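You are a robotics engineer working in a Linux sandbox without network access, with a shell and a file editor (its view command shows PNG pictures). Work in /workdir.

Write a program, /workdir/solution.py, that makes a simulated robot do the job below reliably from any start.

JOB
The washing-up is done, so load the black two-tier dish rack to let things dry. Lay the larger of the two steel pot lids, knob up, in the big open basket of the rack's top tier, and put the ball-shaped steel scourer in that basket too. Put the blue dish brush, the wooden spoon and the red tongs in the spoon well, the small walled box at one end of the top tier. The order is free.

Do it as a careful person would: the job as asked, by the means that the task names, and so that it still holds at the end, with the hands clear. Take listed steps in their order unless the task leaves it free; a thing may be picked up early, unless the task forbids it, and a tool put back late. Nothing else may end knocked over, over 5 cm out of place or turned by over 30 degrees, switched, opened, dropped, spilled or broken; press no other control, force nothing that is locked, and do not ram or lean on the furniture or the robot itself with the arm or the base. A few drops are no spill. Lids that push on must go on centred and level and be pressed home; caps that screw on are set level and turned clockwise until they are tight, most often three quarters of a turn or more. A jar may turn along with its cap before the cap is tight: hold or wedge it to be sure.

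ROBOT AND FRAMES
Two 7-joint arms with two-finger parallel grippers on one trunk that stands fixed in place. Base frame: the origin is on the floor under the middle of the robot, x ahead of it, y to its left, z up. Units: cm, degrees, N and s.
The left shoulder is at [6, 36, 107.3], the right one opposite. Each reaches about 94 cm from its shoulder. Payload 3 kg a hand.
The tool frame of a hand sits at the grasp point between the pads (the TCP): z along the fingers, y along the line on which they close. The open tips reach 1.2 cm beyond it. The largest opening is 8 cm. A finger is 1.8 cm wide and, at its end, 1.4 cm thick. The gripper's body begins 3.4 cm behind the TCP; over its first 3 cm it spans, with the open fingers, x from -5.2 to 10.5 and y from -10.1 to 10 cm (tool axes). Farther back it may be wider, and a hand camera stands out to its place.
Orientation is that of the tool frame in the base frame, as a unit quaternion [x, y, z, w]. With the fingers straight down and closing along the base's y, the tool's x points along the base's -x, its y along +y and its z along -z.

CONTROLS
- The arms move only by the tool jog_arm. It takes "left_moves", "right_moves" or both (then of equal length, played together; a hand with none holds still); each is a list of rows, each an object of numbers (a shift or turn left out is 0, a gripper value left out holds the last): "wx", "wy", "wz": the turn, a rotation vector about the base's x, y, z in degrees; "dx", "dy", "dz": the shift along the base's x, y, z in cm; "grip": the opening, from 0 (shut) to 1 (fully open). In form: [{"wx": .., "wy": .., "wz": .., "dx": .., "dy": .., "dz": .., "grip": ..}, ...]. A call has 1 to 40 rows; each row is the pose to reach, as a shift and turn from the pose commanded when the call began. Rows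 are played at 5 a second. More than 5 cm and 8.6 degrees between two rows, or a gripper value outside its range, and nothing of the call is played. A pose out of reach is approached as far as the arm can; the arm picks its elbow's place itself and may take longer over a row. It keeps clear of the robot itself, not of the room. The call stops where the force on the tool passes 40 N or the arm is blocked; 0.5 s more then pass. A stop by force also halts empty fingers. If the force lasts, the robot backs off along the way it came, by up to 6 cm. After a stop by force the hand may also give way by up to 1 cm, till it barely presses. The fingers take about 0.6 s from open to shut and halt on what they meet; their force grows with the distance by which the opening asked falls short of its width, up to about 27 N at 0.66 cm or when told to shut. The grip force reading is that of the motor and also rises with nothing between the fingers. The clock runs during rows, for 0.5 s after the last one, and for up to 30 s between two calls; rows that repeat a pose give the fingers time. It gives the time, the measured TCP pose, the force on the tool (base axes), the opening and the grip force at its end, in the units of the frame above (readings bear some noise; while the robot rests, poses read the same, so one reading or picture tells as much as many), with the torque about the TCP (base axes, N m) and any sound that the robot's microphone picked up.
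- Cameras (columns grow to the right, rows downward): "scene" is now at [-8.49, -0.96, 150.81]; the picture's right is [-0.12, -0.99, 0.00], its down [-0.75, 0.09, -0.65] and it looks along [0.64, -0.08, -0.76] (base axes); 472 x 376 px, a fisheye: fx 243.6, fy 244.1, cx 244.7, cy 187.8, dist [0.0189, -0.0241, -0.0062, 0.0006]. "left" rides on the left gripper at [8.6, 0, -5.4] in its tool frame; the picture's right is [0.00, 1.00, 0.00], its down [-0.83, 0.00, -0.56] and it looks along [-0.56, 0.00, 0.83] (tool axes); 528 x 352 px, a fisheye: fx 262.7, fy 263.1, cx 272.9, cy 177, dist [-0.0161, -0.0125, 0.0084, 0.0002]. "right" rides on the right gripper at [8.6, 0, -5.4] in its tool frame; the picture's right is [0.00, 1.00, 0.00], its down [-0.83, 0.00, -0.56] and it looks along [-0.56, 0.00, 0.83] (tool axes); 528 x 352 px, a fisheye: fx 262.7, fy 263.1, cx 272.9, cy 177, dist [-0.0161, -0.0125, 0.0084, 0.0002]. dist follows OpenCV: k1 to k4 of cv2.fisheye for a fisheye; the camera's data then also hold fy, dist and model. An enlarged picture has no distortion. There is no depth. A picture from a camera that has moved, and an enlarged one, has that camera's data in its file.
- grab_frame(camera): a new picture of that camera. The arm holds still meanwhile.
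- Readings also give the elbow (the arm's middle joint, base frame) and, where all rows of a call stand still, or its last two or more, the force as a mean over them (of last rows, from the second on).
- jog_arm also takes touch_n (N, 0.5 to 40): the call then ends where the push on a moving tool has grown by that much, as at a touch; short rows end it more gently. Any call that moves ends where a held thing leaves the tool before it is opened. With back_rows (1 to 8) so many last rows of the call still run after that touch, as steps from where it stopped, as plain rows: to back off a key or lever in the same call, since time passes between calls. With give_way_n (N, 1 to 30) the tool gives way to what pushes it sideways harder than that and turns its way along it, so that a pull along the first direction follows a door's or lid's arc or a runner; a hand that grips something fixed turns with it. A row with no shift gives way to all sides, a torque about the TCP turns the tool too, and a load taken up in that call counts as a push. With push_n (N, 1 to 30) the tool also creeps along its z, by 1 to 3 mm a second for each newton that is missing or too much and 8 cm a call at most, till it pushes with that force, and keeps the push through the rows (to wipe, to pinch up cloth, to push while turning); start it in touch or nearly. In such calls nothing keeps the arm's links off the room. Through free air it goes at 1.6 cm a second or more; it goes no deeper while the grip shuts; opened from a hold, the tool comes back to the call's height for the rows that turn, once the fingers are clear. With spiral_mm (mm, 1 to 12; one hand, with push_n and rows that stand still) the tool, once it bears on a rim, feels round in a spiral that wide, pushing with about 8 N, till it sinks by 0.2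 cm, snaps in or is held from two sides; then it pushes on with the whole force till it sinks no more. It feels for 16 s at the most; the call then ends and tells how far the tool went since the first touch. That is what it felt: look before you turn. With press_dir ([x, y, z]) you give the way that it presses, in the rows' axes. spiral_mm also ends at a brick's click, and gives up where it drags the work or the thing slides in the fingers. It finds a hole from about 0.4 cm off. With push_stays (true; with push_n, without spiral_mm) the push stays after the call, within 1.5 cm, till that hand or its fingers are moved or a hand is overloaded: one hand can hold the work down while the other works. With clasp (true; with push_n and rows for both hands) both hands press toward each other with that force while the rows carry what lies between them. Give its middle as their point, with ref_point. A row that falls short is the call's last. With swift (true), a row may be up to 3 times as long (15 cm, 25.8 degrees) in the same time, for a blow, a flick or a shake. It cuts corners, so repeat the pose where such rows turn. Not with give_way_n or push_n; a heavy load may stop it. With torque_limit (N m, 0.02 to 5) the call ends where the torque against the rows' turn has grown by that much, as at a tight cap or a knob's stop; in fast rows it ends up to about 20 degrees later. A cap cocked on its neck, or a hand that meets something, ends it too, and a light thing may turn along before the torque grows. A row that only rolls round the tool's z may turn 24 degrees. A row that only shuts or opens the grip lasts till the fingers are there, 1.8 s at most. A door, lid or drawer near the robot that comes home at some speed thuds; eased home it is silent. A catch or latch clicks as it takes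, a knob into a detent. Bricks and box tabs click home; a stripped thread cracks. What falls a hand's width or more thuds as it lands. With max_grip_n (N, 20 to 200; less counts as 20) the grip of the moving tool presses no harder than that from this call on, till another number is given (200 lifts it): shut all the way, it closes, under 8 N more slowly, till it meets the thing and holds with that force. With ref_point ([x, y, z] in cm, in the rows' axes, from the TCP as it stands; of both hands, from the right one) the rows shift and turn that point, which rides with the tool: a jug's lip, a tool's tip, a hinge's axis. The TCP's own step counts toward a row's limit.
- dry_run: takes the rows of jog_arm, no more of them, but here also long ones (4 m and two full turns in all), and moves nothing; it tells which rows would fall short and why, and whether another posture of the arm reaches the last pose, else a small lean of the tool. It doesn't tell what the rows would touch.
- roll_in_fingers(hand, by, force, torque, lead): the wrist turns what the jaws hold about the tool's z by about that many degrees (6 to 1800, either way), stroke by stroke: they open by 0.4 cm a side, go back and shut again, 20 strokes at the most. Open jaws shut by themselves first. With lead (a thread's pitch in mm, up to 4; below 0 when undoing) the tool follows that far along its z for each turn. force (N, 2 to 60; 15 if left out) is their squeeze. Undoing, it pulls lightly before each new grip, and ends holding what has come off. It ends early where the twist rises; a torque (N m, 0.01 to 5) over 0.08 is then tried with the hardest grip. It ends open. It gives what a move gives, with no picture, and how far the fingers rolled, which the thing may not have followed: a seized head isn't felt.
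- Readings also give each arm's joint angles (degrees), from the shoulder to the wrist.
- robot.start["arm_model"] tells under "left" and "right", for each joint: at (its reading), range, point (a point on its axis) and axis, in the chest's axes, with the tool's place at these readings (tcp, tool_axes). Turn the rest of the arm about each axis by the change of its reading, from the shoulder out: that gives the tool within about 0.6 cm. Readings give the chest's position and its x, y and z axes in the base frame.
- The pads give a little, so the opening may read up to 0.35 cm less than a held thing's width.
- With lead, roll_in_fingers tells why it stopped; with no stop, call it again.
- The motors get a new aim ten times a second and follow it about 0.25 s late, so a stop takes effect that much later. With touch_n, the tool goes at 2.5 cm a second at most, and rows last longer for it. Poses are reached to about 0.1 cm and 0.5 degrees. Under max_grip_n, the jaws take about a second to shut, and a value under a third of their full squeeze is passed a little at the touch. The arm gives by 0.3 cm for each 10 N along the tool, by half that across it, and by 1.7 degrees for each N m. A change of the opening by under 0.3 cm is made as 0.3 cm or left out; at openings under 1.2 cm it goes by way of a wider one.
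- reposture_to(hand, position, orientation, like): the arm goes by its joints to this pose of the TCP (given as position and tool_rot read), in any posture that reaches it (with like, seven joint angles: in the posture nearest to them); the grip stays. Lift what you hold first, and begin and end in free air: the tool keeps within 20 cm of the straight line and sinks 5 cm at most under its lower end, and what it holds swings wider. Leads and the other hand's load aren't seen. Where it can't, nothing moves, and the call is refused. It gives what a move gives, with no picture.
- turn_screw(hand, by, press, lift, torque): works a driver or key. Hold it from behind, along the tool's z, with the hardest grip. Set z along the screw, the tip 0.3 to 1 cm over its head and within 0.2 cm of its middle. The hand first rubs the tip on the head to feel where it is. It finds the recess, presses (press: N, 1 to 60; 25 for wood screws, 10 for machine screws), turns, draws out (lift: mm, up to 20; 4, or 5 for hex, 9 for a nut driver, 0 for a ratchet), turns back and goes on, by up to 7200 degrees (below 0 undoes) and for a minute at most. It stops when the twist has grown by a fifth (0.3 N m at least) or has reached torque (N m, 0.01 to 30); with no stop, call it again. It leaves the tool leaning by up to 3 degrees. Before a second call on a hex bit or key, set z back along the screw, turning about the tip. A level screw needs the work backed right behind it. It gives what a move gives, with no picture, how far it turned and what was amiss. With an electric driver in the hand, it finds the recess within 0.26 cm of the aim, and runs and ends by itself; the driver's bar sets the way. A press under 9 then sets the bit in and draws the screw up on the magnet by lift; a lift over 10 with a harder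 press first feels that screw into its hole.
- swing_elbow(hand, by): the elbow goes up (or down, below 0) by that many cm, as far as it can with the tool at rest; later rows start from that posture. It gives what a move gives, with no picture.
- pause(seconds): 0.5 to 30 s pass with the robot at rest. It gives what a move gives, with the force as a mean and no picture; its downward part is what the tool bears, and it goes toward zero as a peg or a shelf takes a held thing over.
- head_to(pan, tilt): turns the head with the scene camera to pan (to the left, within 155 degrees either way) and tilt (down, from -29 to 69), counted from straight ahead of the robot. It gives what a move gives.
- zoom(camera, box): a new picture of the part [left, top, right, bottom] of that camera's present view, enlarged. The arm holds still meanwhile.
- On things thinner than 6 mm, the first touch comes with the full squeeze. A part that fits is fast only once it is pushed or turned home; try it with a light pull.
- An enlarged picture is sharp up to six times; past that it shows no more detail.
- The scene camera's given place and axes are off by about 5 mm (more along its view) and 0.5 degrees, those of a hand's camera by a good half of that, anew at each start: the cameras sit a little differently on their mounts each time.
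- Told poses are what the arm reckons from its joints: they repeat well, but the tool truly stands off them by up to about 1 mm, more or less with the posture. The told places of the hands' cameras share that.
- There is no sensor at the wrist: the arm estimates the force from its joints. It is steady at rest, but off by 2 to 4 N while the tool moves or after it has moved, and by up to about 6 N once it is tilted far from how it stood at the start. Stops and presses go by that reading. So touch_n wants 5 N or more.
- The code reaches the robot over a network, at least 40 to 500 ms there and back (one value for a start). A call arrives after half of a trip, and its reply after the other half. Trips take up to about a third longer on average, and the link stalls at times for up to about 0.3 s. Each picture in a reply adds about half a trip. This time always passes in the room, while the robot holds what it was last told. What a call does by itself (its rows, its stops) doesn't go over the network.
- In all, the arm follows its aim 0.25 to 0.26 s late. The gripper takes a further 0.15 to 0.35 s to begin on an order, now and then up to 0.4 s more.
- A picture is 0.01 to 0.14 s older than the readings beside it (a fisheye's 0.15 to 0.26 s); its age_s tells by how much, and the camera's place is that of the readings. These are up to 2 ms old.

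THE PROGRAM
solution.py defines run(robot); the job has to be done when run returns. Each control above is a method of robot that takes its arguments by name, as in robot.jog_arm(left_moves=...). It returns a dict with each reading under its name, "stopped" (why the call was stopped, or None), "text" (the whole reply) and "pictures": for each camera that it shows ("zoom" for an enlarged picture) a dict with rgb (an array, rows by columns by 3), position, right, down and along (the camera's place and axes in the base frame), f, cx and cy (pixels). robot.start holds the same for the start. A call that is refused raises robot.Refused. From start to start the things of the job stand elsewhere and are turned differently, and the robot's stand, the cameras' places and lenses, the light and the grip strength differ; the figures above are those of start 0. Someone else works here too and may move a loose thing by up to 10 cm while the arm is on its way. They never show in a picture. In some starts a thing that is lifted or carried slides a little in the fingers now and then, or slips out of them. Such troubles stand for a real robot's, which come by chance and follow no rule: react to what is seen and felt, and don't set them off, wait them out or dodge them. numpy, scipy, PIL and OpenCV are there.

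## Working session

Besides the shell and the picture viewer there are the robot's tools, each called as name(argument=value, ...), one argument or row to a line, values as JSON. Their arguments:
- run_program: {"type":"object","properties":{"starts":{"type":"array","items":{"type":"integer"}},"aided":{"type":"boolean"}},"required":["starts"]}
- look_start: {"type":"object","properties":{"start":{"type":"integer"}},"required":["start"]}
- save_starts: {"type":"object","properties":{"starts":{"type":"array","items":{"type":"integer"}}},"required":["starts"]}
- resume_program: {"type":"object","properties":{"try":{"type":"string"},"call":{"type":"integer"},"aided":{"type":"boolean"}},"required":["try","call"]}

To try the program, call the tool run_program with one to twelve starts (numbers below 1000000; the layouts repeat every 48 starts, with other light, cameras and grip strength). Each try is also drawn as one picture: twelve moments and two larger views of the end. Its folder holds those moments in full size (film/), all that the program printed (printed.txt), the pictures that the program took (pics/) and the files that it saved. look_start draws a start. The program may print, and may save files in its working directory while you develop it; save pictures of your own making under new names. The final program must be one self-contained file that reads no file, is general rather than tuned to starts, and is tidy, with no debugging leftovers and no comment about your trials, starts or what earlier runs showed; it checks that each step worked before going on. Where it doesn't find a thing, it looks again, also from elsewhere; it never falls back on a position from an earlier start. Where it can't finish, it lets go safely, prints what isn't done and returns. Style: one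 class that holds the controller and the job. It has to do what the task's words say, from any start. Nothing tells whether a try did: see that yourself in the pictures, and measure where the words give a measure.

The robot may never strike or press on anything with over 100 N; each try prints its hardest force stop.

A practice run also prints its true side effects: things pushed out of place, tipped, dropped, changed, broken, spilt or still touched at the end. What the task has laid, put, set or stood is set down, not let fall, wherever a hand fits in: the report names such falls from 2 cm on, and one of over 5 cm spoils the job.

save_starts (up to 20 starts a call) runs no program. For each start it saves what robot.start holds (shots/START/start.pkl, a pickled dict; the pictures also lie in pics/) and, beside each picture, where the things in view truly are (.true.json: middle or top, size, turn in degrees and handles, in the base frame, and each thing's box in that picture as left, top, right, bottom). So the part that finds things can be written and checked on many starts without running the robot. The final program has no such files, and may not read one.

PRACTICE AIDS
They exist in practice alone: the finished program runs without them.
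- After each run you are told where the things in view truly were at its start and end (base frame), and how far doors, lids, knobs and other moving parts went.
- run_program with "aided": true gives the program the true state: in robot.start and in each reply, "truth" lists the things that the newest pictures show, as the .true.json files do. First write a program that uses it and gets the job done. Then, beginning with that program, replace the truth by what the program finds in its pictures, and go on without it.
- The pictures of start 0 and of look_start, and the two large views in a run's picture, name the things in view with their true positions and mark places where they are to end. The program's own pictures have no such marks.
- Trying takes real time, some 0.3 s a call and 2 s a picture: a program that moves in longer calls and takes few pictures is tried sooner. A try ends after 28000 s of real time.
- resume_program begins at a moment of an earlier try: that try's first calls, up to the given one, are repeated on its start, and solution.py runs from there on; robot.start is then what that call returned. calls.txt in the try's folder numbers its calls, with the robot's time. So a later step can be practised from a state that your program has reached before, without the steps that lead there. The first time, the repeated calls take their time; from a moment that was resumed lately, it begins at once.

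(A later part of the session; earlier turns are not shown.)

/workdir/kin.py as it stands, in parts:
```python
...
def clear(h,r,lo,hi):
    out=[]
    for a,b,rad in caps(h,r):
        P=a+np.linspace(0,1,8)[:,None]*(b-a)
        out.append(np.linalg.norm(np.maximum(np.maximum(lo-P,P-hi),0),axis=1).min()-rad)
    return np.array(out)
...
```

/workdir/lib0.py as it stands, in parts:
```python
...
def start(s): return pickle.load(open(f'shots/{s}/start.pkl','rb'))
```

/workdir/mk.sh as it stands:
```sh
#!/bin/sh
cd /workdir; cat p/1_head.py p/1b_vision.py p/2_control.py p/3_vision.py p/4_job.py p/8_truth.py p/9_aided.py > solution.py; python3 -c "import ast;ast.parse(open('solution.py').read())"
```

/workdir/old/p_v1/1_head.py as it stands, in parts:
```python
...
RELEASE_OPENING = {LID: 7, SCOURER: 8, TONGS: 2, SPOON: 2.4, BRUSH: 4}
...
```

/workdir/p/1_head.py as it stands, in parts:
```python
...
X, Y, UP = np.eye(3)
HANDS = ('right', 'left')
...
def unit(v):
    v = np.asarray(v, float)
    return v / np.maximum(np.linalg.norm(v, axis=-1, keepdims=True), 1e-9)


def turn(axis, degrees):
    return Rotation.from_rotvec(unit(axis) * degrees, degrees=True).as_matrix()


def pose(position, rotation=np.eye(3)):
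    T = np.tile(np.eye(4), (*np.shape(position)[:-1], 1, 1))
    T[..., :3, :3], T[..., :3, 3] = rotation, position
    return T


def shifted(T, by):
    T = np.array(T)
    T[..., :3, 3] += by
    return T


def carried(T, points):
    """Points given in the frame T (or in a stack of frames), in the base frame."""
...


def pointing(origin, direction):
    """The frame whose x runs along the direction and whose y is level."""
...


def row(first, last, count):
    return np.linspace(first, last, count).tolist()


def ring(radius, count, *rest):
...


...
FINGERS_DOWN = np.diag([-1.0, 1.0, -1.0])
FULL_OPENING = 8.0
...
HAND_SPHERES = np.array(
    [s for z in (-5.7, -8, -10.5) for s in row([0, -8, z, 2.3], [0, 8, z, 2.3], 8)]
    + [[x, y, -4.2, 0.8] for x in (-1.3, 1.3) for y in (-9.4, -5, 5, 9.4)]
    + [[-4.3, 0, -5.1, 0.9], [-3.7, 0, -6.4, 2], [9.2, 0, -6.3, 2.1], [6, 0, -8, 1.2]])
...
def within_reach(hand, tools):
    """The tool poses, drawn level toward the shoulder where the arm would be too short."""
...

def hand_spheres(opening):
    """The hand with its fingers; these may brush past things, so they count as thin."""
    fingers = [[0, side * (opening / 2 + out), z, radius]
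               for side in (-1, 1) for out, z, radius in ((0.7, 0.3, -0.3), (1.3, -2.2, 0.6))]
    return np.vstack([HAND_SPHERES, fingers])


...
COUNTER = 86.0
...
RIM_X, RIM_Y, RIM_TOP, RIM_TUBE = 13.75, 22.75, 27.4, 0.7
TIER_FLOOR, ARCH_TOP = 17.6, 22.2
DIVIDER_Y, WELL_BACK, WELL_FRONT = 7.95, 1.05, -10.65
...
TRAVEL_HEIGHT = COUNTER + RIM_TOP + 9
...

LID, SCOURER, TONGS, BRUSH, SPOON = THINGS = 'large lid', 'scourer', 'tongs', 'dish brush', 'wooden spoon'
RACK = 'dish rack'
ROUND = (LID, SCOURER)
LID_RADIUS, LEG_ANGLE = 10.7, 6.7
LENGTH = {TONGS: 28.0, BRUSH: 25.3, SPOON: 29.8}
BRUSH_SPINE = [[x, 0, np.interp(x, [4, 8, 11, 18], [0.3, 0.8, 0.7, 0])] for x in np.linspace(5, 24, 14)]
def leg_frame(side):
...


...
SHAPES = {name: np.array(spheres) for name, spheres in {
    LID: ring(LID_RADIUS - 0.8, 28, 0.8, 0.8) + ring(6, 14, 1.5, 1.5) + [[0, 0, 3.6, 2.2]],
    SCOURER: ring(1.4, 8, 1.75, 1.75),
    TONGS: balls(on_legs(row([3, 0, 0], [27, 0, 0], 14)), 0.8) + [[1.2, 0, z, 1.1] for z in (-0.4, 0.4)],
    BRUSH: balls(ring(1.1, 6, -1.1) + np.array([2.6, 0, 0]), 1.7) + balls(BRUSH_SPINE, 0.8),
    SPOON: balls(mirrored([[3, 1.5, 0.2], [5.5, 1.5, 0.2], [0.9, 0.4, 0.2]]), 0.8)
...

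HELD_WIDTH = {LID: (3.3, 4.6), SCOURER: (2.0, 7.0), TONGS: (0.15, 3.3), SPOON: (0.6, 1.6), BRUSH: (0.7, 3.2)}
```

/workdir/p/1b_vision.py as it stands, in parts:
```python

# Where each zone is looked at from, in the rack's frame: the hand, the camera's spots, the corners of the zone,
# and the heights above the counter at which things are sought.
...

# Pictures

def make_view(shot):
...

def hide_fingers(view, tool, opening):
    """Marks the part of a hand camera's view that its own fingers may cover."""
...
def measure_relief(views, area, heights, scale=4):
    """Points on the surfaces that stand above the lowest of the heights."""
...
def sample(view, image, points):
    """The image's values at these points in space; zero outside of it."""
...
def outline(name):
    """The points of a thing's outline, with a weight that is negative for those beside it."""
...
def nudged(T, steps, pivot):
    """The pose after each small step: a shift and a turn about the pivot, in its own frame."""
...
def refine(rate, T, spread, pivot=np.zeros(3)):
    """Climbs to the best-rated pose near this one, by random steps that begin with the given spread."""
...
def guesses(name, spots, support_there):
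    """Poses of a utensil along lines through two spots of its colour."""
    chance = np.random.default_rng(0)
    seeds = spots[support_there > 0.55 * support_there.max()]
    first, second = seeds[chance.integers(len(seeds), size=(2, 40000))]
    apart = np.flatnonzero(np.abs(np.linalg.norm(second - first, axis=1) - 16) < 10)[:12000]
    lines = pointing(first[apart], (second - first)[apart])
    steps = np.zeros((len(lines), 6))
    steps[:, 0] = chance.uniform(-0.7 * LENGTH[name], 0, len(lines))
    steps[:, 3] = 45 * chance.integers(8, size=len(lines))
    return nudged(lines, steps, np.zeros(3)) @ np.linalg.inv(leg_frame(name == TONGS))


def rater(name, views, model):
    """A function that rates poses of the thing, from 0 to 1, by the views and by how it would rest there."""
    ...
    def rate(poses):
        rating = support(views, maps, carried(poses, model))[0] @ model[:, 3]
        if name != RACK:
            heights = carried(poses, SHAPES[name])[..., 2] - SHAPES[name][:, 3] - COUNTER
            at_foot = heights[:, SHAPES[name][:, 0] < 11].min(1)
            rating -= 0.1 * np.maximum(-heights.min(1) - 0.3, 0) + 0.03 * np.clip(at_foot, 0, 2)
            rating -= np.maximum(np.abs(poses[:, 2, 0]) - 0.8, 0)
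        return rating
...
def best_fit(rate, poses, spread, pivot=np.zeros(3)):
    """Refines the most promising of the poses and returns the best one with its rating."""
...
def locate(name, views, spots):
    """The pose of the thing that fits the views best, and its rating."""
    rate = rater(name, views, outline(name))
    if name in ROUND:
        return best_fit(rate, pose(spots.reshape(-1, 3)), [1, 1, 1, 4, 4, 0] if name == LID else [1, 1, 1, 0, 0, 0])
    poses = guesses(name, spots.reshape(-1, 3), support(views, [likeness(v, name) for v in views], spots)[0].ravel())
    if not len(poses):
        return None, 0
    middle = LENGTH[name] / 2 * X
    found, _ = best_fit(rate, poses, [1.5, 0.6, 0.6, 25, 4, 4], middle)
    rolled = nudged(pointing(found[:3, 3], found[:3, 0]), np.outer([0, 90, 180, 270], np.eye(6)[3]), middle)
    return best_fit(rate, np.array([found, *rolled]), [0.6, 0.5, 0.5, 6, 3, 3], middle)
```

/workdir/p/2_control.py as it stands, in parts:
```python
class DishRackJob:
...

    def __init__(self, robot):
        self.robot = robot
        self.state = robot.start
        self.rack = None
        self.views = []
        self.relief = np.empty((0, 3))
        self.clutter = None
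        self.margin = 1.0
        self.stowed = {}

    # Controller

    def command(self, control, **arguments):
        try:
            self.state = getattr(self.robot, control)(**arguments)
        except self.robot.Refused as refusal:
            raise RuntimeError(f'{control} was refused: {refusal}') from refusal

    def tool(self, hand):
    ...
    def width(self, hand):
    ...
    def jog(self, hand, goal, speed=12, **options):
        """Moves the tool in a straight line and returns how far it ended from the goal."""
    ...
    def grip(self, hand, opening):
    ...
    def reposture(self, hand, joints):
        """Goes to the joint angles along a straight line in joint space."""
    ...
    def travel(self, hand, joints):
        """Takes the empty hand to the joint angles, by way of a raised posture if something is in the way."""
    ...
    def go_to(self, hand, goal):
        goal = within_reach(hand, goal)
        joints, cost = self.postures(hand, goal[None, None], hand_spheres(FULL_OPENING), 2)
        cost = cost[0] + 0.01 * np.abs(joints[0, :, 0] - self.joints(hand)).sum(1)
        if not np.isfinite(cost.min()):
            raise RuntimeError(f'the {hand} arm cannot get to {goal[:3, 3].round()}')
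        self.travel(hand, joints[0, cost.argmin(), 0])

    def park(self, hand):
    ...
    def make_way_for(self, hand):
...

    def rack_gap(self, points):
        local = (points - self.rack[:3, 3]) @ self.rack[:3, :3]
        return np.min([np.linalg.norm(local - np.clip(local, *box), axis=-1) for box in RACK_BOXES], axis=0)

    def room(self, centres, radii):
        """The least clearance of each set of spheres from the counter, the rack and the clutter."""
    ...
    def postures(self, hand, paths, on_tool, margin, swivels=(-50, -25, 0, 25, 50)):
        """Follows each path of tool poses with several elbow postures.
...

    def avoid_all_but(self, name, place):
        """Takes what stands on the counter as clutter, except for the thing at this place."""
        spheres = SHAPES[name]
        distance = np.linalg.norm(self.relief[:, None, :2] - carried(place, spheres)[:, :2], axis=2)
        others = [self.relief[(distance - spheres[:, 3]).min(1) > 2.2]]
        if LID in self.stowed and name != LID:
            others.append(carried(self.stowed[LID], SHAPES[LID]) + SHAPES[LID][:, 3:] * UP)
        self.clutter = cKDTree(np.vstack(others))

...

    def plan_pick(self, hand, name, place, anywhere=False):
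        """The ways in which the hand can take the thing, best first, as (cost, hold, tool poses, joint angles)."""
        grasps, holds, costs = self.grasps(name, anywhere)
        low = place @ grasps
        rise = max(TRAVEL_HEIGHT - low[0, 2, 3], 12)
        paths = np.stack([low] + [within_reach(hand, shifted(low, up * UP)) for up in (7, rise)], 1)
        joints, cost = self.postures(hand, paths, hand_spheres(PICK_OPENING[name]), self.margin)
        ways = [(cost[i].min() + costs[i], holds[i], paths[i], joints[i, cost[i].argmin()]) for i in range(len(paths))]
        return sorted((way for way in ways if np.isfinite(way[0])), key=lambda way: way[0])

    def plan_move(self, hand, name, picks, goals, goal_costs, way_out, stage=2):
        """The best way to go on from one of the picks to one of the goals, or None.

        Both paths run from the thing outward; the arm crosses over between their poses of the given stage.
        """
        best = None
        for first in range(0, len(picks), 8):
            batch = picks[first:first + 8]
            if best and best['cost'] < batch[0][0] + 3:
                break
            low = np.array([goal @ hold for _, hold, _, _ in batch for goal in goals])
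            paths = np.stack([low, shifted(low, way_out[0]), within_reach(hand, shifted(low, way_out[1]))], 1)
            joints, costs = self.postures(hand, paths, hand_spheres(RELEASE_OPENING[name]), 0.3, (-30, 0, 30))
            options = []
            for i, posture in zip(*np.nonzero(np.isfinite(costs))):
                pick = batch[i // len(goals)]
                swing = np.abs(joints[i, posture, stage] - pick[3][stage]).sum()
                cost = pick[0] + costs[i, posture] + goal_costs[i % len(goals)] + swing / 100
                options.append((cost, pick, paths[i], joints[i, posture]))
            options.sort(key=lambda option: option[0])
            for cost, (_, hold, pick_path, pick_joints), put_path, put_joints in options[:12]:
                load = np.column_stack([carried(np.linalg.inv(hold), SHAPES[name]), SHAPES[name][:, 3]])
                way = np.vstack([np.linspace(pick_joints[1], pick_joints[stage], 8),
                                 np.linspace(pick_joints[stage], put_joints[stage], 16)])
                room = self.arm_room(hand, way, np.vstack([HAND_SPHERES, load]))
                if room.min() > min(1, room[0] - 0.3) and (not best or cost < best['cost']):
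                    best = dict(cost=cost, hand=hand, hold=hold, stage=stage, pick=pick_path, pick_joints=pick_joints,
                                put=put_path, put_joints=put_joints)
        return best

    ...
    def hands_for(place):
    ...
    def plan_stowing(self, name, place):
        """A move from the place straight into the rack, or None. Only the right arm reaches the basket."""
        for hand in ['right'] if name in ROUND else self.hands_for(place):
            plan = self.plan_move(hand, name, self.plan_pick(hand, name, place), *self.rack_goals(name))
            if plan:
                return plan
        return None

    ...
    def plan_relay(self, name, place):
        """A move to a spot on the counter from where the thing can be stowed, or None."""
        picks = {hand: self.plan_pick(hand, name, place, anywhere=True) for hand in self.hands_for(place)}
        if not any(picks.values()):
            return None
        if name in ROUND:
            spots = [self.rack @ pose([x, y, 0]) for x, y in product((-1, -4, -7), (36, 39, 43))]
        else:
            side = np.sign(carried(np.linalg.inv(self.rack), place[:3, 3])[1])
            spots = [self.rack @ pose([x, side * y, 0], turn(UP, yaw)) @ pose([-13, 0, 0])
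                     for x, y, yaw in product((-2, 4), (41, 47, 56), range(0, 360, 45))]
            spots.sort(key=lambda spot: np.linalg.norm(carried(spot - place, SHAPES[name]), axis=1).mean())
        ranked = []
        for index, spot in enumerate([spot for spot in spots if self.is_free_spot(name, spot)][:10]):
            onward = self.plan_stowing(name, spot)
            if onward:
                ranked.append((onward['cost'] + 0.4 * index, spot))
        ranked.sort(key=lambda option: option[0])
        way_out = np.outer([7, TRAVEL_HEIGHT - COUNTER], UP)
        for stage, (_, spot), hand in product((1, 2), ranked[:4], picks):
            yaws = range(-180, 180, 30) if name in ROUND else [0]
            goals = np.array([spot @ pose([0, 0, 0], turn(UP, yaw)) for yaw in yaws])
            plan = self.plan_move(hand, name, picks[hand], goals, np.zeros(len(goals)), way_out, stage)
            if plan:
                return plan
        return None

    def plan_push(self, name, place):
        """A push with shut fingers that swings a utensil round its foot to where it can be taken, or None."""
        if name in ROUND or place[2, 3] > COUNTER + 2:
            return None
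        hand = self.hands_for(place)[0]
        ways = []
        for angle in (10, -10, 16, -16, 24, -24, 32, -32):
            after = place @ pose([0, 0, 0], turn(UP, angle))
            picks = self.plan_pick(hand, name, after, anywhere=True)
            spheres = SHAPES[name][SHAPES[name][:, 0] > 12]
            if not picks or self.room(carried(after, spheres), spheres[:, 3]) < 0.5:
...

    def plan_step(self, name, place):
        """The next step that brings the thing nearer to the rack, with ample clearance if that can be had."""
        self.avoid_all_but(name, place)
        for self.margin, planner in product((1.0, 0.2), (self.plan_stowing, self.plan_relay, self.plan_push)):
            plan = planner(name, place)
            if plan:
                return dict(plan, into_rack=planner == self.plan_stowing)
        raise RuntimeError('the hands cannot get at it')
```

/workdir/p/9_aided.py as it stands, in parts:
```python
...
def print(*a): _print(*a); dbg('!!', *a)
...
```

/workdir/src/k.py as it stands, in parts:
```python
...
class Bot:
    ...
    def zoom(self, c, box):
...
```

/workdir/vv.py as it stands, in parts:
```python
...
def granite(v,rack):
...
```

```bash
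cd /workdir; python3 - <<'E'
s=open('p/1_head.py').read()
s=s.replace('''def row(first''','''def rolled(degrees):
    return pose([0, 0, 0], turn(X, degrees))


def quarter_roll(T):
    """How far a frame is rolled about its x, to the nearest quarter turn."""
    return 90 * round(np.degrees(np.arctan2(T[2, 1], T[2, 2])) / 90)


def row(first''',1)
s=s.replace("    LID: ring(LID_RADIUS - 0.8, 28, 0.8, 0.8)","    LID: ring(LID_RADIUS - 0.8, 28, 0.8, 0.8)")
i=s.index("HELD_WIDTH =")
s=s[:i]+'''HELD_WIDTH = {LID: (3.3, 4.8), SCOURER: (2.0, 7.0), TONGS: (0.15, 3.3), BRUSH: (0.7, 3.2), SPOON: (0.6, 1.6)}
PICK_OPENING = {LID: 8, SCOURER: 8, TONGS: 3.2, BRUSH: 5, SPOON: 4}
RELEASE_SLACK = {LID: 2.8, SCOURER: 2.4, TONGS: 1.5, BRUSH: 1.4, SPOON: 1.3}

# For each utensil: how far from its foot it may be held (best first), and its lane in the well, as the rack's
# x at the foot and at the rim that it leans on.
HOLDS = {TONGS: (18.4, 22.4, 16.6), BRUSH: (19, 17.5, 20.5), SPOON: (21, 19, 23)}
OTHER_HOLDS = {TONGS: (9, 6), BRUSH: (15, 12, 8), SPOON: (13, 16)}
LANES = {SPOON: (-8.1, -8.3), TONGS: (-4.6, -4.7), BRUSH: (-1.7, -1.0)}


def middle(name):
    return LENGTH[name] / 2 * X if name in LENGTH else np.zeros(3)


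def undersides(name, poses):
    """The height of the lowest point of each sphere of the thing."""
    return carried(poses, SHAPES[name])[..., 2] - SHAPES[name][:, 3]


def laid_flat(name, place):
    """The thing at rest on the counter, with its middle, heading and upper side as they are at this place."""
    if name in ROUND:
        return pose([*place[:2, 3], COUNTER])
    heading = unit(place[:3, 0] * [1, 1, 0]) + np.outer(np.linspace(-0.2, 0.2, 41), UP)
    poses = pointing(np.zeros_like(heading), heading) @ rolled(quarter_roll(place)) @ pose(-middle(name))
    lowest = undersides(name, poses).min(1)
    return shifted(poses[lowest.argmax()], [*carried(place, middle(name))[:2], COUNTER - lowest.max()])


def leaning_in_well(name, roll, above_rim):
    """The utensil in the rack's frame, with its foot by the divider and its shaft that far above the rim."""
    foot_x, rim_x = LANES[name]
    radii = SHAPES[name][:, 3]
    for slope in np.radians(np.arange(30, 65)):
        goal = pointing([foot_x, 0, 0], [rim_x - foot_x, 13, 13 * np.tan(slope)]) @ rolled(roll)
        _, left, low = (carried(goal, SHAPES[name]) - radii[:, None]).min(0)
        goal = shifted(goal, [0, DIVIDER_Y + 1.1 - left, TIER_FLOOR - low])
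        _, y, z = (carried(goal, SHAPES[name]) - [0, RIM_Y - RIM_TUBE, RIM_TOP - RIM_TUBE]).T
        along, above = y * np.cos(slope) + z * np.sin(slope), z * np.cos(slope) - y * np.sin(slope)
        if (above - radii)[np.abs(along) < 1.5].min() > RIM_TUBE + above_rim:
            break
    return goal

'''
s=s.replace("LID, SCOURER, TONGS, BRUSH, SPOON = THINGS = 'large lid', 'scourer', 'tongs', 'dish brush', 'wooden spoon'","LID, SCOURER, SPOON, TONGS, BRUSH = THINGS = 'large lid', 'scourer', 'wooden spoon', 'tongs', 'dish brush'")
s=s.replace('''def hand_spheres(opening):''','''def fingertips(opening):
    """The outer corners of the fingers' ends."""
    return [[x, y, 1.2] for x in (-0.9, 0.9) for y in (-opening / 2 - 1.4, opening / 2 + 1.4)]


def hand_spheres(opening):''')
open('p/1_head.py','w').write(s)

s=open('p/1b_vision.py').read()
i=s.index("# Where each zone"); j=s.index("# Pictures")
s=s[:i]+'''
# How each zone is looked at, in the rack's frame: by which hand, from which spots (x, y, z and the hand's lean
# toward the robot), the corners of the zone, and the heights at which things are sought there.
CAMERA_PLACE = np.array([8.6, 0, -5.4])
ZONES = {
    'left': ('left', [(-10, 44, 45, 10), (0, 46, 43, 10), (0, 68, 42, 10), (-10, 66, 44, 10)],
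             [(-18, 21), (36, 95)], (0, 2, 4, 7, 10)),
    'right': ('right', [(-10, -47, 43, 10), (1, -48, 42, 10), (1, -35, 43, 10), (-10, -34, 44, 10)],
              [(-20, -68), (34, -21)], (0, 2, 4, 7, 10)),
    'rack': ('right', [(-10, -14, 58, 10), (-5, 2, 57, 10), (-28, 16, 56, -5), (-5, 16, 56, 10)],
             [(-20, -30), (22, 40)], (18, 20, 22, 24, 26, 28, 30, 32)),
}
SURE = 0.55


'''+s[j:]
s=s.replace('''    middle = LENGTH[name] / 2 * X
    found, _ = best_fit(rate, poses, [1.5, 0.6, 0.6, 25, 4, 4], middle)
    rolled = nudged(pointing(found[:3, 3], found[:3, 0]), np.outer([0, 90, 180, 270], np.eye(6)[3]), middle)
    return best_fit(rate, np.array([found, *rolled]), [0.6, 0.5, 0.5, 6, 3, 3], middle)
''','''    found, _ = best_fit(rate, poses, [1.5, 0.6, 0.6, 25, 4, 4], middle(name))
    sides = [pointing(found[:3, 3], found[:3, 0]) @ rolled(roll) for roll in (0, 90, 180, 270)]
    return best_fit(rate, np.array([found, *sides]), [0.6, 0.5, 0.5, 6, 3, 3], middle(name))
''')
s=s.replace("heights = carried(poses, SHAPES[name])[..., 2] - SHAPES[name][:, 3] - COUNTER","heights = undersides(name, poses) - COUNTER")
s=s.replace("seeds = spots[support_there > 0.55 * support_there.max()]","seeds = spots[support_there >= 0.55 * support_there.max()]")
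s+='''

def grid(*axes):
    return np.stack(np.meshgrid(*axes, indexing='ij'), -1).astype(float)
'''
open('p/1b_vision.py','w').write(s)

s=open('p/2_control.py').read()
i=s.index("    def __init__"); j=s.index("    # Controller")
s=s[:i]+'''    def __init__(self, robot):
        self.robot = robot
        self.state = robot.start
        self.rack = None
        self.granite = {}
        self.views = {}
        self.relief = {}
        self.likely_zone = {name: 'right' if name == TONGS else 'left' for name in THINGS}
        self.stowed = {}
        self.clutter = None
        self.margin = 1.0
        self.setbacks = dict.fromkeys(THINGS, 0)
        self.chance = np.random.default_rng(0)

'''+s[j:]
i=s.index("    def avoid_all_but"); j=s.index("    def plan_pick")
s=s[:i]+'''    def avoid_all_but(self, name=None, place=None):
        """Takes what stands on the counter and lies in the rack as clutter, except for the thing at this place."""
        points = np.vstack([np.empty((0, 3)), *self.relief.values()])
        if name:
            distance = np.linalg.norm(points[:, None, :2] - carried(place, SHAPES[name])[:, :2], axis=2)
            points = points[(distance - SHAPES[name][:, 3]).min(1) > 2.2]
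        for other, at in self.stowed.items():
            points = np.vstack([points, carried(at, SHAPES[other]) + (SHAPES[other][:, 3:] - 0.5) * UP])
        self.clutter = cKDTree(points)

    @staticmethod
    def bars(name, place, spot):
        """Where the fingers can close on a utensil at this distance from its foot: level frames along the parts,
        each with the rolls of the hand that suit it.

        The tongs are taken by one leg where a finger fits between the two. The pads turn them square to
        themselves, which has to lift the other leg.
        """
        if name != TONGS or spot < 14:
            height = np.interp(spot, *np.array(BRUSH_SPINE)[:, [0, 2]].T) if name == BRUSH else 0
            return [(pointing(carried(place, [spot, 0, height]), place[:3, 0]), (-10, 0, 10))]
        legs = [place @ leg_frame(side) @ pose([spot, 0, 0]) for side in (-1, 1)]
        legs = [pointing(leg[:3, 3], leg[:3, 0]) for leg in legs]
        if quarter_roll(place) % 180:
            return [(max(legs, key=lambda leg: leg[2, 3]), range(-30, 31, 10))]
        return [(leg, np.sign((other - leg)[:3, 3] @ leg[:3, 1]) * np.array([0, 10, 20]))
                for leg, other in zip(legs, legs[::-1])]

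    @staticmethod
    def pick_opening(name, place):
        return PICK_OPENING[name] + (1.5 if name == TONGS and quarter_roll(place) % 180 else 0)

    def grasps(self, name, place, anywhere):
        """The ways to take a thing: the tool pose on coming down, that in the thing's frame once held, and a cost.

        A utensil that goes into the well must be held far from its foot; else it may be held anywhere.
        """
        options = []
        if name in ROUND:
            for yaw, lean in product(range(0, 360, 15), (0, -18, 18)):
                hold = pose([0, 0, 5 if name == LID else 2.5], turn(UP, yaw) @ turn(Y, lean) @ FINGERS_DOWN)
                options.append((place @ hold, hold, abs(lean) / 9))
            return options
        ground = max(COUNTER, undersides(name, place).min() - 0.3)
        body, radii = carried(place, SHAPES[name]), SHAPES[name][:, 3]
        tips = fingertips(self.pick_opening(name, place))
        spots = OTHER_HOLDS[name] + HOLDS[name] if anywhere else HOLDS[name]
        pitches = (-16, 0, 16) if anywhere else (-10, 0, 8, 16, 24)
        for (rank, spot), yaw, pitch in product(enumerate(spots), (0, 180), pitches):
            stance = pose([0, 0, 0], turn(Y, pitch) @ turn(UP, yaw) @ FINGERS_DOWN)
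            for bar, rolls in self.bars(name, place, spot):
                for roll in rolls:
                    grasp = bar @ rolled(roll) @ stance
                    short = max((carried(grasp, tips)[:, 2].min() - ground - 0.13) / grasp[2, 2], -0.2)
                    grasp = grasp @ pose([0, 0, -short])
                    held = bar @ stance @ pose([0, 0, -short]) if name == TONGS else grasp
                    centres = carried(grasp, HAND_SPHERES)
                    gaps = np.minimum((np.linalg.norm(centres[:, None] - body, axis=2) - radii).min(1),
                                      centres[:, 2] - ground - 0.6)
                    if short < 1.1 and grasp[2, 2] < -0.6 and (gaps - HAND_SPHERES[:, 3]).min() > 0.3:
                        cost = 0.7 * rank + (roll / 12) ** 2 + (max(short, 0) / 0.7) ** 2
                        options.append((grasp, np.linalg.inv(place) @ held, cost))
        return options

    def rack_goals(self, name, place):
        """Poses of a thing in the rack, their costs, and the shifts that lead out from there."""
        if name in ROUND:
            spots = [[1.0, -3.6, ARCH_TOP - 0.6]] if name == LID else [[0.8, -17.4, z] for z in (19.1, 20)]
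            goals = [pose(spot, turn(UP, yaw)) for spot in spots for yaw in range(0, 360, 15)]
            costs = [8 * (goal[2, 3] - spots[0][2]) for goal in goals]
            way_out = [[0, 0, 3], [0, 0, RIM_TOP + 4 - spots[0][2]]]
        else:
            # The fingers must stay clear of the handles that are already there. The brush tends to roll over,
            # so it is tipped toward the middle of the well.
            above_rim = 2.8 if TONGS in self.stowed else 1.5 if self.stowed.keys() - ROUND else 0.5
            best_roll = -20 if name == BRUSH else 0
            rolls = np.arange(-30, best_roll + 31, 10)
            goals = [leaning_in_well(name, quarter_roll(place) + roll, above_rim) for roll in rolls]
            costs = ((rolls - best_roll) / 12) ** 2
            inward = (WELL_FRONT + WELL_BACK) / 2 - LANES[name][0]
            way_out = [[0.2 * inward, 1, 4.5], [0.5 * inward, 10, 14]]
        return self.rack @ np.array(goals), costs, np.array(way_out) @ self.rack[:3, :3].T

'''+s[j:]
s=s.replace('''        grasps, holds, costs = self.grasps(name, anywhere)
        low = place @ grasps
''','''        options = self.grasps(name, place, anywhere)
        if not options:
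            return []
        low, holds, costs = map(np.array, zip(*options))
        costs = costs + self.chance.uniform(0, 2, len(costs)) * min(self.setbacks[name], 3)
''')
s=s.replace("joints, cost = self.postures(hand, paths, hand_spheres(PICK_OPENING[name]), self.margin)","joints, cost = self.postures(hand, paths, hand_spheres(self.pick_opening(name, place)), self.margin)")
s=s.replace("hand_spheres(RELEASE_OPENING[name]), 0.3","hand_spheres(PICK_OPENING[name] - 1.4), 0.3")
s=s.replace("*self.rack_goals(name))","*self.rack_goals(name, place))")
s=s.replace('''            side = np.sign(carried(np.linalg.inv(self.rack), place[:3, 3])[1])
            spots = [self.rack @ pose([x, side * y, 0], turn(UP, yaw)) @ pose([-13, 0, 0])
                     for x, y, yaw in product((-2, 4), (41, 47, 56), range(0, 360, 45))]
''','''            side = np.sign(self.in_rack_frame(name, place)[1])
            lying = rolled(quarter_roll(place)) @ pose(-middle(name))
            spots = [laid_flat(name, self.rack @ pose([x, side * y, 0], turn(UP, yaw)) @ lying)
                     for x, y, yaw in product((-2, 4), (41, 47, 56), range(0, 360, 45))]
''')
s=s.replace('''        for stage, (_, spot), hand in product((1, 2), ranked[:4], picks):''','''        for stage, (_, spot), hand in product((1, 2), ranked[:4], picks):''')
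s=s.replace('''    def rack_gap(self, points):''','''    def in_rack_frame(self, name, place):
        return carried(np.linalg.inv(self.rack) @ place, middle(name))

    def rack_gap(self, points):''')
i=s.index("        if name in ROUND or place[2, 3] > COUNTER + 2:"); j=s.index("    def plan_step")
s=s[:i]+'''        if name in ROUND or undersides(name, place).min() > COUNTER + 1:
            return None
        hand = self.hands_for(place)[0]
        level = pointing([*place[:2, 3], COUNTER], place[:3, 0] * [1, 1, 0])
        ways = []
        for angle in (10, -10, 16, -16, 24, -24, 32, -32):
            swung = level @ pose([0, 0, 0], turn(UP, angle))
            after = swung @ np.linalg.inv(level) @ place
            picks = self.plan_pick(hand, name, after, anywhere=True)
            spheres = SHAPES[name][SHAPES[name][:, 0] > 14]
            if not picks or self.room(carried(after, spheres), spheres[:, 3]) < 0.5:
                continue
            # The fingers go between the legs of tongs that stand on edge, and behind anything else.
            side = np.sign(angle)
            between = name == TONGS and not quarter_roll(place) % 180
            paths, costs = [], []
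            for spot, yaw, lean, pitch in product((21, 24), (90, -90), (0, 14, 28, 42), (-10, 0, 10)):
                stance = level[:3, :3] @ turn(X, -side * lean) @ turn(Y, pitch) @ turn(UP, yaw) @ FINGERS_DOWN
                contact = (0.118 * spot + 0.2 if between else -1.2) - 1.1 - lean / 50
                height = COUNTER + 0.3 - (fingertips(0) @ stance.T)[:, 2].min()
                begin, end = (pose([*carried(at, [spot, side * y, 0])[:2], height], stance)
                              for at, y in ((level, contact - 0.7), (swung, contact)))
                if (carried(begin, HAND_SPHERES)[:, 2] - HAND_SPHERES[:, 3]).min() > COUNTER + 0.8:
                    outward = 0.3 * np.sin(np.radians(lean)) * side * level[:3, 1]
                    above = [within_reach(hand, shifted(at, up * UP + 7 * outward))
                             for at, up in product((begin, end), (7, 35))]
                    paths.append([above[1], above[0], begin, end, above[2], above[3]])
                    costs.append([lean / 8])
            joints, cost = self.postures(hand, np.array(paths), hand_spheres(0), self.margin)
            cost += costs
            i, posture = np.unravel_index(cost.argmin(), cost.shape)
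            ways.append(dict(cost=picks[0][0] + cost[i, posture] + abs(angle) / 4, hand=hand, push=paths[i],
                             joints=joints[i, posture]))
        return min((way for way in ways if np.isfinite(way['cost'])), key=lambda way: way['cost'], default=None)

'''+s[j:]
s=s.replace("self.travel(hand, joints[0, cost.argmin(), 0])","self.travel(hand, joints[0, cost.argmin(), 0])")
open('p/2_control.py','w').write(s)
E
cat > p/3_vision.py <<'E'

    # Seeing

    def picture(self, camera):
        """An undistorted picture, with its colours set off against those of the counter."""
        box = [100, 0, 450, 350] if camera in HANDS else [105, 50, 385, 330]
        view = make_view(self.robot.zoom(camera=camera, box=box)['pictures']['zoom'])
        if camera in HANDS:
            hide_fingers(view, self.tool(camera), self.width(camera))
        if self.rack is not None and camera not in self.granite:
            side = -1 if camera == 'right' else 1
            strip = carried(self.rack, grid(range(-10, 16), side * np.arange(36, 60), 0).reshape(-1, 3))
            tones = sample(view, np.dstack([view['tone'], view['clear']]), strip)[0]
            if (tones[:, 3] > 0.99).sum() > 60:
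                self.granite[camera] = np.median(tones[tones[:, 3] > 0.99, :3], axis=0)
        view['tone'] -= self.granite.get(camera, np.median(view['tone']))
        return view

    def look_from(self, hand, frame, spot):
        """A picture from above, with the camera at this spot of the frame."""
        stance = frame[:3, :3] @ turn(Y, spot[3]) @ FINGERS_DOWN
        self.go_to(hand, pose(carried(frame, spot[:3]) - stance @ CAMERA_PLACE, stance))
        return self.picture(hand)

    def find_rack(self):
        """Fits the rack's top rim and the well's walls to pictures from high above the counter."""
        self.make_way_for('right')
        places = grid(np.arange(48, 85, 0.7), np.arange(-60, 20, 0.7), COUNTER).reshape(-1, 3)
        poses = np.concatenate([pose(places, turn(UP, yaw)) for yaw in range(-12, 13, 3)])
        for y in (-24, -8, -40):
            view = self.look_from('right', np.eye(4), (50, y, COUNTER + 65, 10))
            rack, rating = best_fit(rater(RACK, [view], outline(RACK)), poses, [0.6, 0.6, 0, 0, 0, 1.5])
            if rating > 0.25:
                self.rack = rack
                return
        raise RuntimeError('the dish rack was not found')

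    def survey(self, zone, offset):
        """Looks at a zone from several sides. This also renews the rack's pose or the relief of the counter."""
        hand, spots, bounds, _ = ZONES[zone]
        self.avoid_all_but()
        self.make_way_for(hand)
        if self.width(hand) < FULL_OPENING - 0.3:
            self.grip(hand, FULL_OPENING)
        views = [self.look_from(hand, self.rack, np.add(spot, offset)) for spot in spots]
        if zone == 'rack':
            steps = grid(np.arange(-6, 6.1, 0.6), np.arange(-6, 6.1, 0.6), 0, 0, 0, range(-12, 13, 3)).reshape(-1, 6)
            rate = rater(RACK, views, outline(RACK))
            rack, rating = best_fit(rate, nudged(self.rack, steps, np.zeros(3)), [0.4, 0.4, 0, 0, 0, 1])
            if rating > max(0.2, rate(self.rack[None])[0] + 0.02):
                self.rack = rack
        else:
            relief = measure_relief(views, self.rack[:2, 3] + bounds, COUNTER + np.arange(0, 14, 0.5))
            self.relief[zone] = relief[self.rack_gap(relief) > 2]
        return views

    def zone_of(self, point):
        x, y, z = carried(np.linalg.inv(self.rack), point)
        return 'rack' if abs(y) < RIM_Y + (9 if z > 14 else 0) else 'left' if y > 0 else 'right'

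    def find(self, name):
        """The pose of a thing. It is sought where it is likely to be, then elsewhere, then from other spots."""
        zones = sorted(ZONES, key=lambda zone: zone != self.likely_zone[name])
        for offset, zone in product(((0, 0, 0, 0), (-6, 5, 4, -8)), zones):
            if (zone, offset) not in self.views:
                self.views[zone, offset] = self.survey(zone, offset)
            _, _, (low, high), heights = ZONES[zone]
            heights = np.array(heights) + (0 if name in ROUND else 1)
            spots = grid(heights, np.arange(low[0], high[0], 0.8), np.arange(low[1], high[1], 0.8))[..., [1, 2, 0]]
            spots = carried(self.rack, spots.reshape(-1, *spots.shape[2:]))
            place, rating = locate(name, self.views[zone, offset], spots)
            if rating > SURE and self.zone_of(carried(place, middle(name))) == zone:
                self.likely_zone[name] = zone
                flat = laid_flat(name, place)
                if np.abs(np.sort(undersides(name, flat)) - np.sort(undersides(name, place))).max() < 2:
                    return flat
                return place if name in ROUND else pointing(place[:3, 3], place[:3, 0]) @ rolled(quarter_roll(place))
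        raise RuntimeError('it was not found')

    def recheck(self, hand, name, place):
        """Looks at the thing from close by, and returns the small level move that corrects its pose."""
        view = self.picture(hand)
        model = outline(name)
        model = model[sample(view, cv2.erode(view['clear'], np.ones((25, 25)), borderValue=0),
                             carried(place, model))[0] > 0.99]
        in_view = model[model[:, 3] > 0, 3].sum()
        if in_view < 0.15:
            return np.eye(4)
        model[:, 3] /= in_view
        rate = rater(name, [view], model)
        centre = pose(carried(place, model[:, :3].mean(0)))

        def rate_move(moved):
            return rate(moved @ np.linalg.inv(centre) @ place) - 0.02 * ((moved - centre)[:, :3] ** 2).sum((1, 2))

        moved = refine(rate_move, centre, [0.5, 0.5, 0, 0, 0, 0 if name in ROUND else 1])
        if rate_move(moved[None])[0] < 0.35 or np.linalg.norm((moved - centre)[:3, 3]) > 1.6:
            raise RuntimeError('it is no longer where it was seen')
        return moved @ np.linalg.inv(centre)

    def watch_well(self):
        """Turns the head to where utensils are held before they go into the well."""
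        x, y, z = carried(self.rack, [-5, 28, 28]) - self.robot.start['pictures']['scene']['position']
        self.command('head_to', pan=float(np.degrees(np.arctan2(y, x))),
                     tilt=float(np.degrees(np.arctan2(-z, np.hypot(x, y)))))

    def measure_hold(self, hand, name, hold):
        """The tool's pose in the frame of the utensil, which may have slid along or swung between the pads."""
        rate = rater(name, [self.picture('scene')], outline(name))
        steps = grid(range(-8, 9), 0, range(-2, 3), 0, range(-80, 81, 4), 0).reshape(-1, 6)
        tool = self.tool(hand)
        seen, rating = best_fit(lambda moved: rate(moved @ np.linalg.inv(hold)), nudged(tool, steps, np.zeros(3)),
                                [0.5, 0, 0.5, 0, 2, 0])
        if rating < 0.3:
            return hold
        change = np.linalg.inv(seen) @ tool
        return pose((hold @ change - hold)[0, 3] * X) @ hold @ pose([0, 0, 0], change[:3, :3])

    def is_stowed(self, name, place):
        local = np.linalg.inv(self.rack) @ place
        x, y, z = carried(local, middle(name))
        if name == LID:
            return abs(x - 1) < 3.5 and -13 < y < -1.5 and TIER_FLOOR < z < ARCH_TOP + 1.6 and local[2, 2] > 0.99
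        if name == SCOURER:
            return abs(x) < 12 and -21.5 < y < DIVIDER_Y - 1 and TIER_FLOOR - 3 < z < ARCH_TOP + 1.5
        ends = carried(local, [X, (LENGTH[name] - 1) * X])
        end_x, end_y, end_z = ends[ends[:, 2].argmin()]
        return (WELL_FRONT - 2 < end_x < WELL_BACK + 0.7 and DIVIDER_Y - 1.5 < end_y < RIM_Y - 2
                and TIER_FLOOR - 4 < end_z < 24.5)
E
cat > p/4_job.py <<'E'

    # Handling

    def is_holding(self, hand, name):
        low, high = HELD_WIDTH[name]
        return low < self.width(hand) < high and self.state[f'{hand}_finger_force'] > 5

    def check_held(self, hand, name):
        if not self.is_holding(hand, name):
            raise RuntimeError(f'it is not in the fingers (opening {self.width(hand)} cm)')

    def feel_to(self, hand, goal, tolerance=0.6, speed=4):
        """Moves on gently, and fails if the hand meets something before the goal."""
        for _ in range(2):
            if self.jog(hand, goal, speed, touch_n=8) < tolerance:
                return
        raise RuntimeError(f'the {hand} hand met something on its way')

    def pick(self, name, place, plan):
        hand, (low, hover, high) = plan['hand'], plan['pick']
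        self.travel(hand, plan['pick_joints'][2])
        self.grip(hand, self.pick_opening(name, place))
        self.jog(hand, hover)
        low = self.recheck(hand, name, place) @ low
        self.jog(hand, shifted(low, 4.5 * UP))
        self.feel_to(hand, low)
        for _ in range(2):
            if self.state['stopped']:
                self.jog(hand, shifted(self.tool(hand), 0.12 * UP))
            self.grip(hand, 0)
            if not self.state['stopped']:
                break
        self.check_held(hand, name)
        for goal in (hover, high)[:plan['stage']]:
            self.jog(hand, goal, 10)
            self.check_held(hand, name)

    def carry(self, name, place, plan):
        """Brings the held thing above its goal. Returns the plan, made anew if a utensil has shifted on the way."""
        hand = plan['hand']
        self.reposture(hand, plan['put_joints'][plan['stage']])
        self.check_held(hand, name)
        if name in ROUND or not plan['into_rack']:
            return plan
        hold = self.measure_hold(hand, name, plan['hold'])
        if np.linalg.norm((np.linalg.inv(hold) - np.linalg.inv(plan['hold']))[:3, 3]) < 1.5:
            return plan
        here = (0, hold, None, np.tile(self.joints(hand), (3, 1)))
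        anew = self.plan_move(hand, name, [here], *self.rack_goals(name, place))
        if not anew:
            raise RuntimeError('it has shifted in the fingers')
        self.reposture(hand, anew['put_joints'][2])
        self.check_held(hand, name)
        return dict(anew, into_rack=True)

    def set_down(self, hand, name, path, early, sink=0.8):
        """Lowers the held thing until it touches, at most so much earlier than planned, lets go and draws back."""
        low, near, high = path
        self.feel_to(hand, near)
        self.check_held(hand, name)
        if self.jog(hand, shifted(low, -sink * UP), 1.5, touch_n=6) > sink + early:
            self.feel_to(hand, shifted(low, -sink * UP), sink + early, 1.5)
        self.grip(hand, self.width(hand) + RELEASE_SLACK[name])
        self.jog(hand, within_reach(hand, shifted(self.tool(hand), 4.5 * UP)), 4, touch_n=10)
        self.jog(hand, high)

    def move(self, name, place, plan):
        """Picks the thing up and sets it down at its goal; if that cannot be done, it goes back to its place."""
        hand, stage, way = plan['hand'], plan['stage'], plan
        self.pick(name, place, plan)
        try:
            way = self.carry(name, place, plan)
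            self.set_down(hand, name, way['put'], early=2.5 if name in ROUND else 3.5,
                          sink=0 if name == SCOURER and plan['into_rack'] else 0.8)
        except RuntimeError:
            if self.is_holding(hand, name):
                self.jog(hand, way['put'][stage])
                self.reposture(hand, plan['pick_joints'][stage])
                self.set_down(hand, name, plan['pick'], early=5, sink=0.3)
            raise

    def push(self, name, place, plan):
        hand, (_, hover, begin, end, after, high) = plan['hand'], plan['push']
        self.travel(hand, plan['joints'][0])
        self.jog(hand, hover)
        correction = self.recheck(hand, name, place)
        self.grip(hand, 0)
        self.feel_to(hand, correction @ begin)
        self.feel_to(hand, correction @ end, 3)
        self.jog(hand, after)
        self.jog(hand, high)

    def back_off(self, hand, name):
        """Lets go of whatever the hand may hold and raises it."""
        self.grip(hand, self.width(hand) + RELEASE_SLACK[name])
        now = self.tool(hand)
        self.jog(hand, within_reach(hand, shifted(now, max(TRAVEL_HEIGHT + 3 - now[2, 3], 0) * UP)))

    # The job

    def stow(self, name):
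        """Takes steps with the thing until it is seen in its place in the rack."""
        self.stowed.pop(name, None)
        for steps_left in range(9, -1, -1):
            place = self.find(name)
            if self.is_stowed(name, place):
                self.stowed[name] = place
                return
            if not steps_left:
                raise RuntimeError('it could not be put in its place')
            plan = self.plan_step(name, place)
            hand = plan['hand']
            self.views.clear()
            self.make_way_for(hand)
            try:
                (self.push if 'push' in plan else self.move)(name, place, plan)
            except RuntimeError as setback:
                print(f'{name}: {setback}')
                self.setbacks[name] += 1
                self.back_off(hand, name)
            self.likely_zone[name] = self.zone_of(self.tool(hand)[:3, 3]) if not plan['into_rack'] else \
                'rack' if abs(carried(np.linalg.inv(self.rack), self.tool(hand)[:3, 3])[1]) < 40 else self.likely_zone[name]

    def run(self):
        """Goes through the things again until a whole round has found them all in place."""
        self.find_rack()
        self.watch_well()
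        self.survey('rack', (0, 0, 0, 0))
        for hand in HANDS:
            self.park(hand)
        self.picture('scene')
        undone = {}
        for _ in range(3):
            undone, views = {}, None
            for name in THINGS:
                try:
                    self.stow(name)
                except RuntimeError as reason:
                    undone[name] = reason
        for hand in HANDS:
            self.park(hand)
        for name, reason in undone.items():
            print(f'Not done: {name}: {reason}')
E
cat t8.py
```

```text
from lib0 import *
import dev,time,sys
m=dev.program('p/[128]*.py'); np.set_printoptions(precision=1,suppress=True,linewidth=200)
class R: start={}
names=[n for n in m.SHAPES if sys.argv[1] in n or sys.argv[1]=='all']
for s in map(int,sys.argv[2:]):
    T=truth(s); j=m.DishRackJob(R); j.rack=m.true_rack(T['dish rack spoon well'])
    off=j.rack[:3,3]-[63.65,-24.85,86]
    j.relief=np.array([np.array(p)+c for c,r,z in [((102.5,31,0),12.3,96),((85,52.5,0),5,90),((88,10,0),2,91),((84.6,-72.4,0),8.4,90.5)] for p in m.ring(r+.7,60,z)])+off
    for n in names:
        if m.TRUE_NAMES[n] not in T: continue
        P=m.true_pose(n,T[m.TRUE_NAMES[n]]); t=time.time()
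        h='%d %s %-12s'%(s,off[:2].round(),n)
        try: p=j.plan_step(n,P)
        except RuntimeError: print(h,'NONE',(P[:3,3]-off)[:2],P[:2,0]); continue
        h+=' %s m%.1f cost %.1f %.1fs'%(p['hand'],j.margin,p['cost'],time.time()-t)
        if 'push' in p: print(h,'PUSH',p['push'][2][:2,3]-off[:2],p['push'][3][:2,3]-off[:2],p['push'][2][:3,2],j.arm_room(p['hand'],p['joints'],m.hand_spheres(0)).min().round(1)); continue
        room=[j.arm_room(p['hand'],p[k],m.hand_spheres(3)).min().round(1) for k in('pick_joints','put_joints')]
        G=p['put'][0]@np.linalg.inv(p['hold'])
        print(h,'DIRECT' if p['into_rack'] else 'RELAY%d'%p['stage'],'room',*room,'hold',p['hold'][:3,3],'z',p['pick'][0][:3,2],p['put'][0][:3,2],'' if p['into_rack'] else (G[:2,3]-off[:2],G[:2,0]))
```

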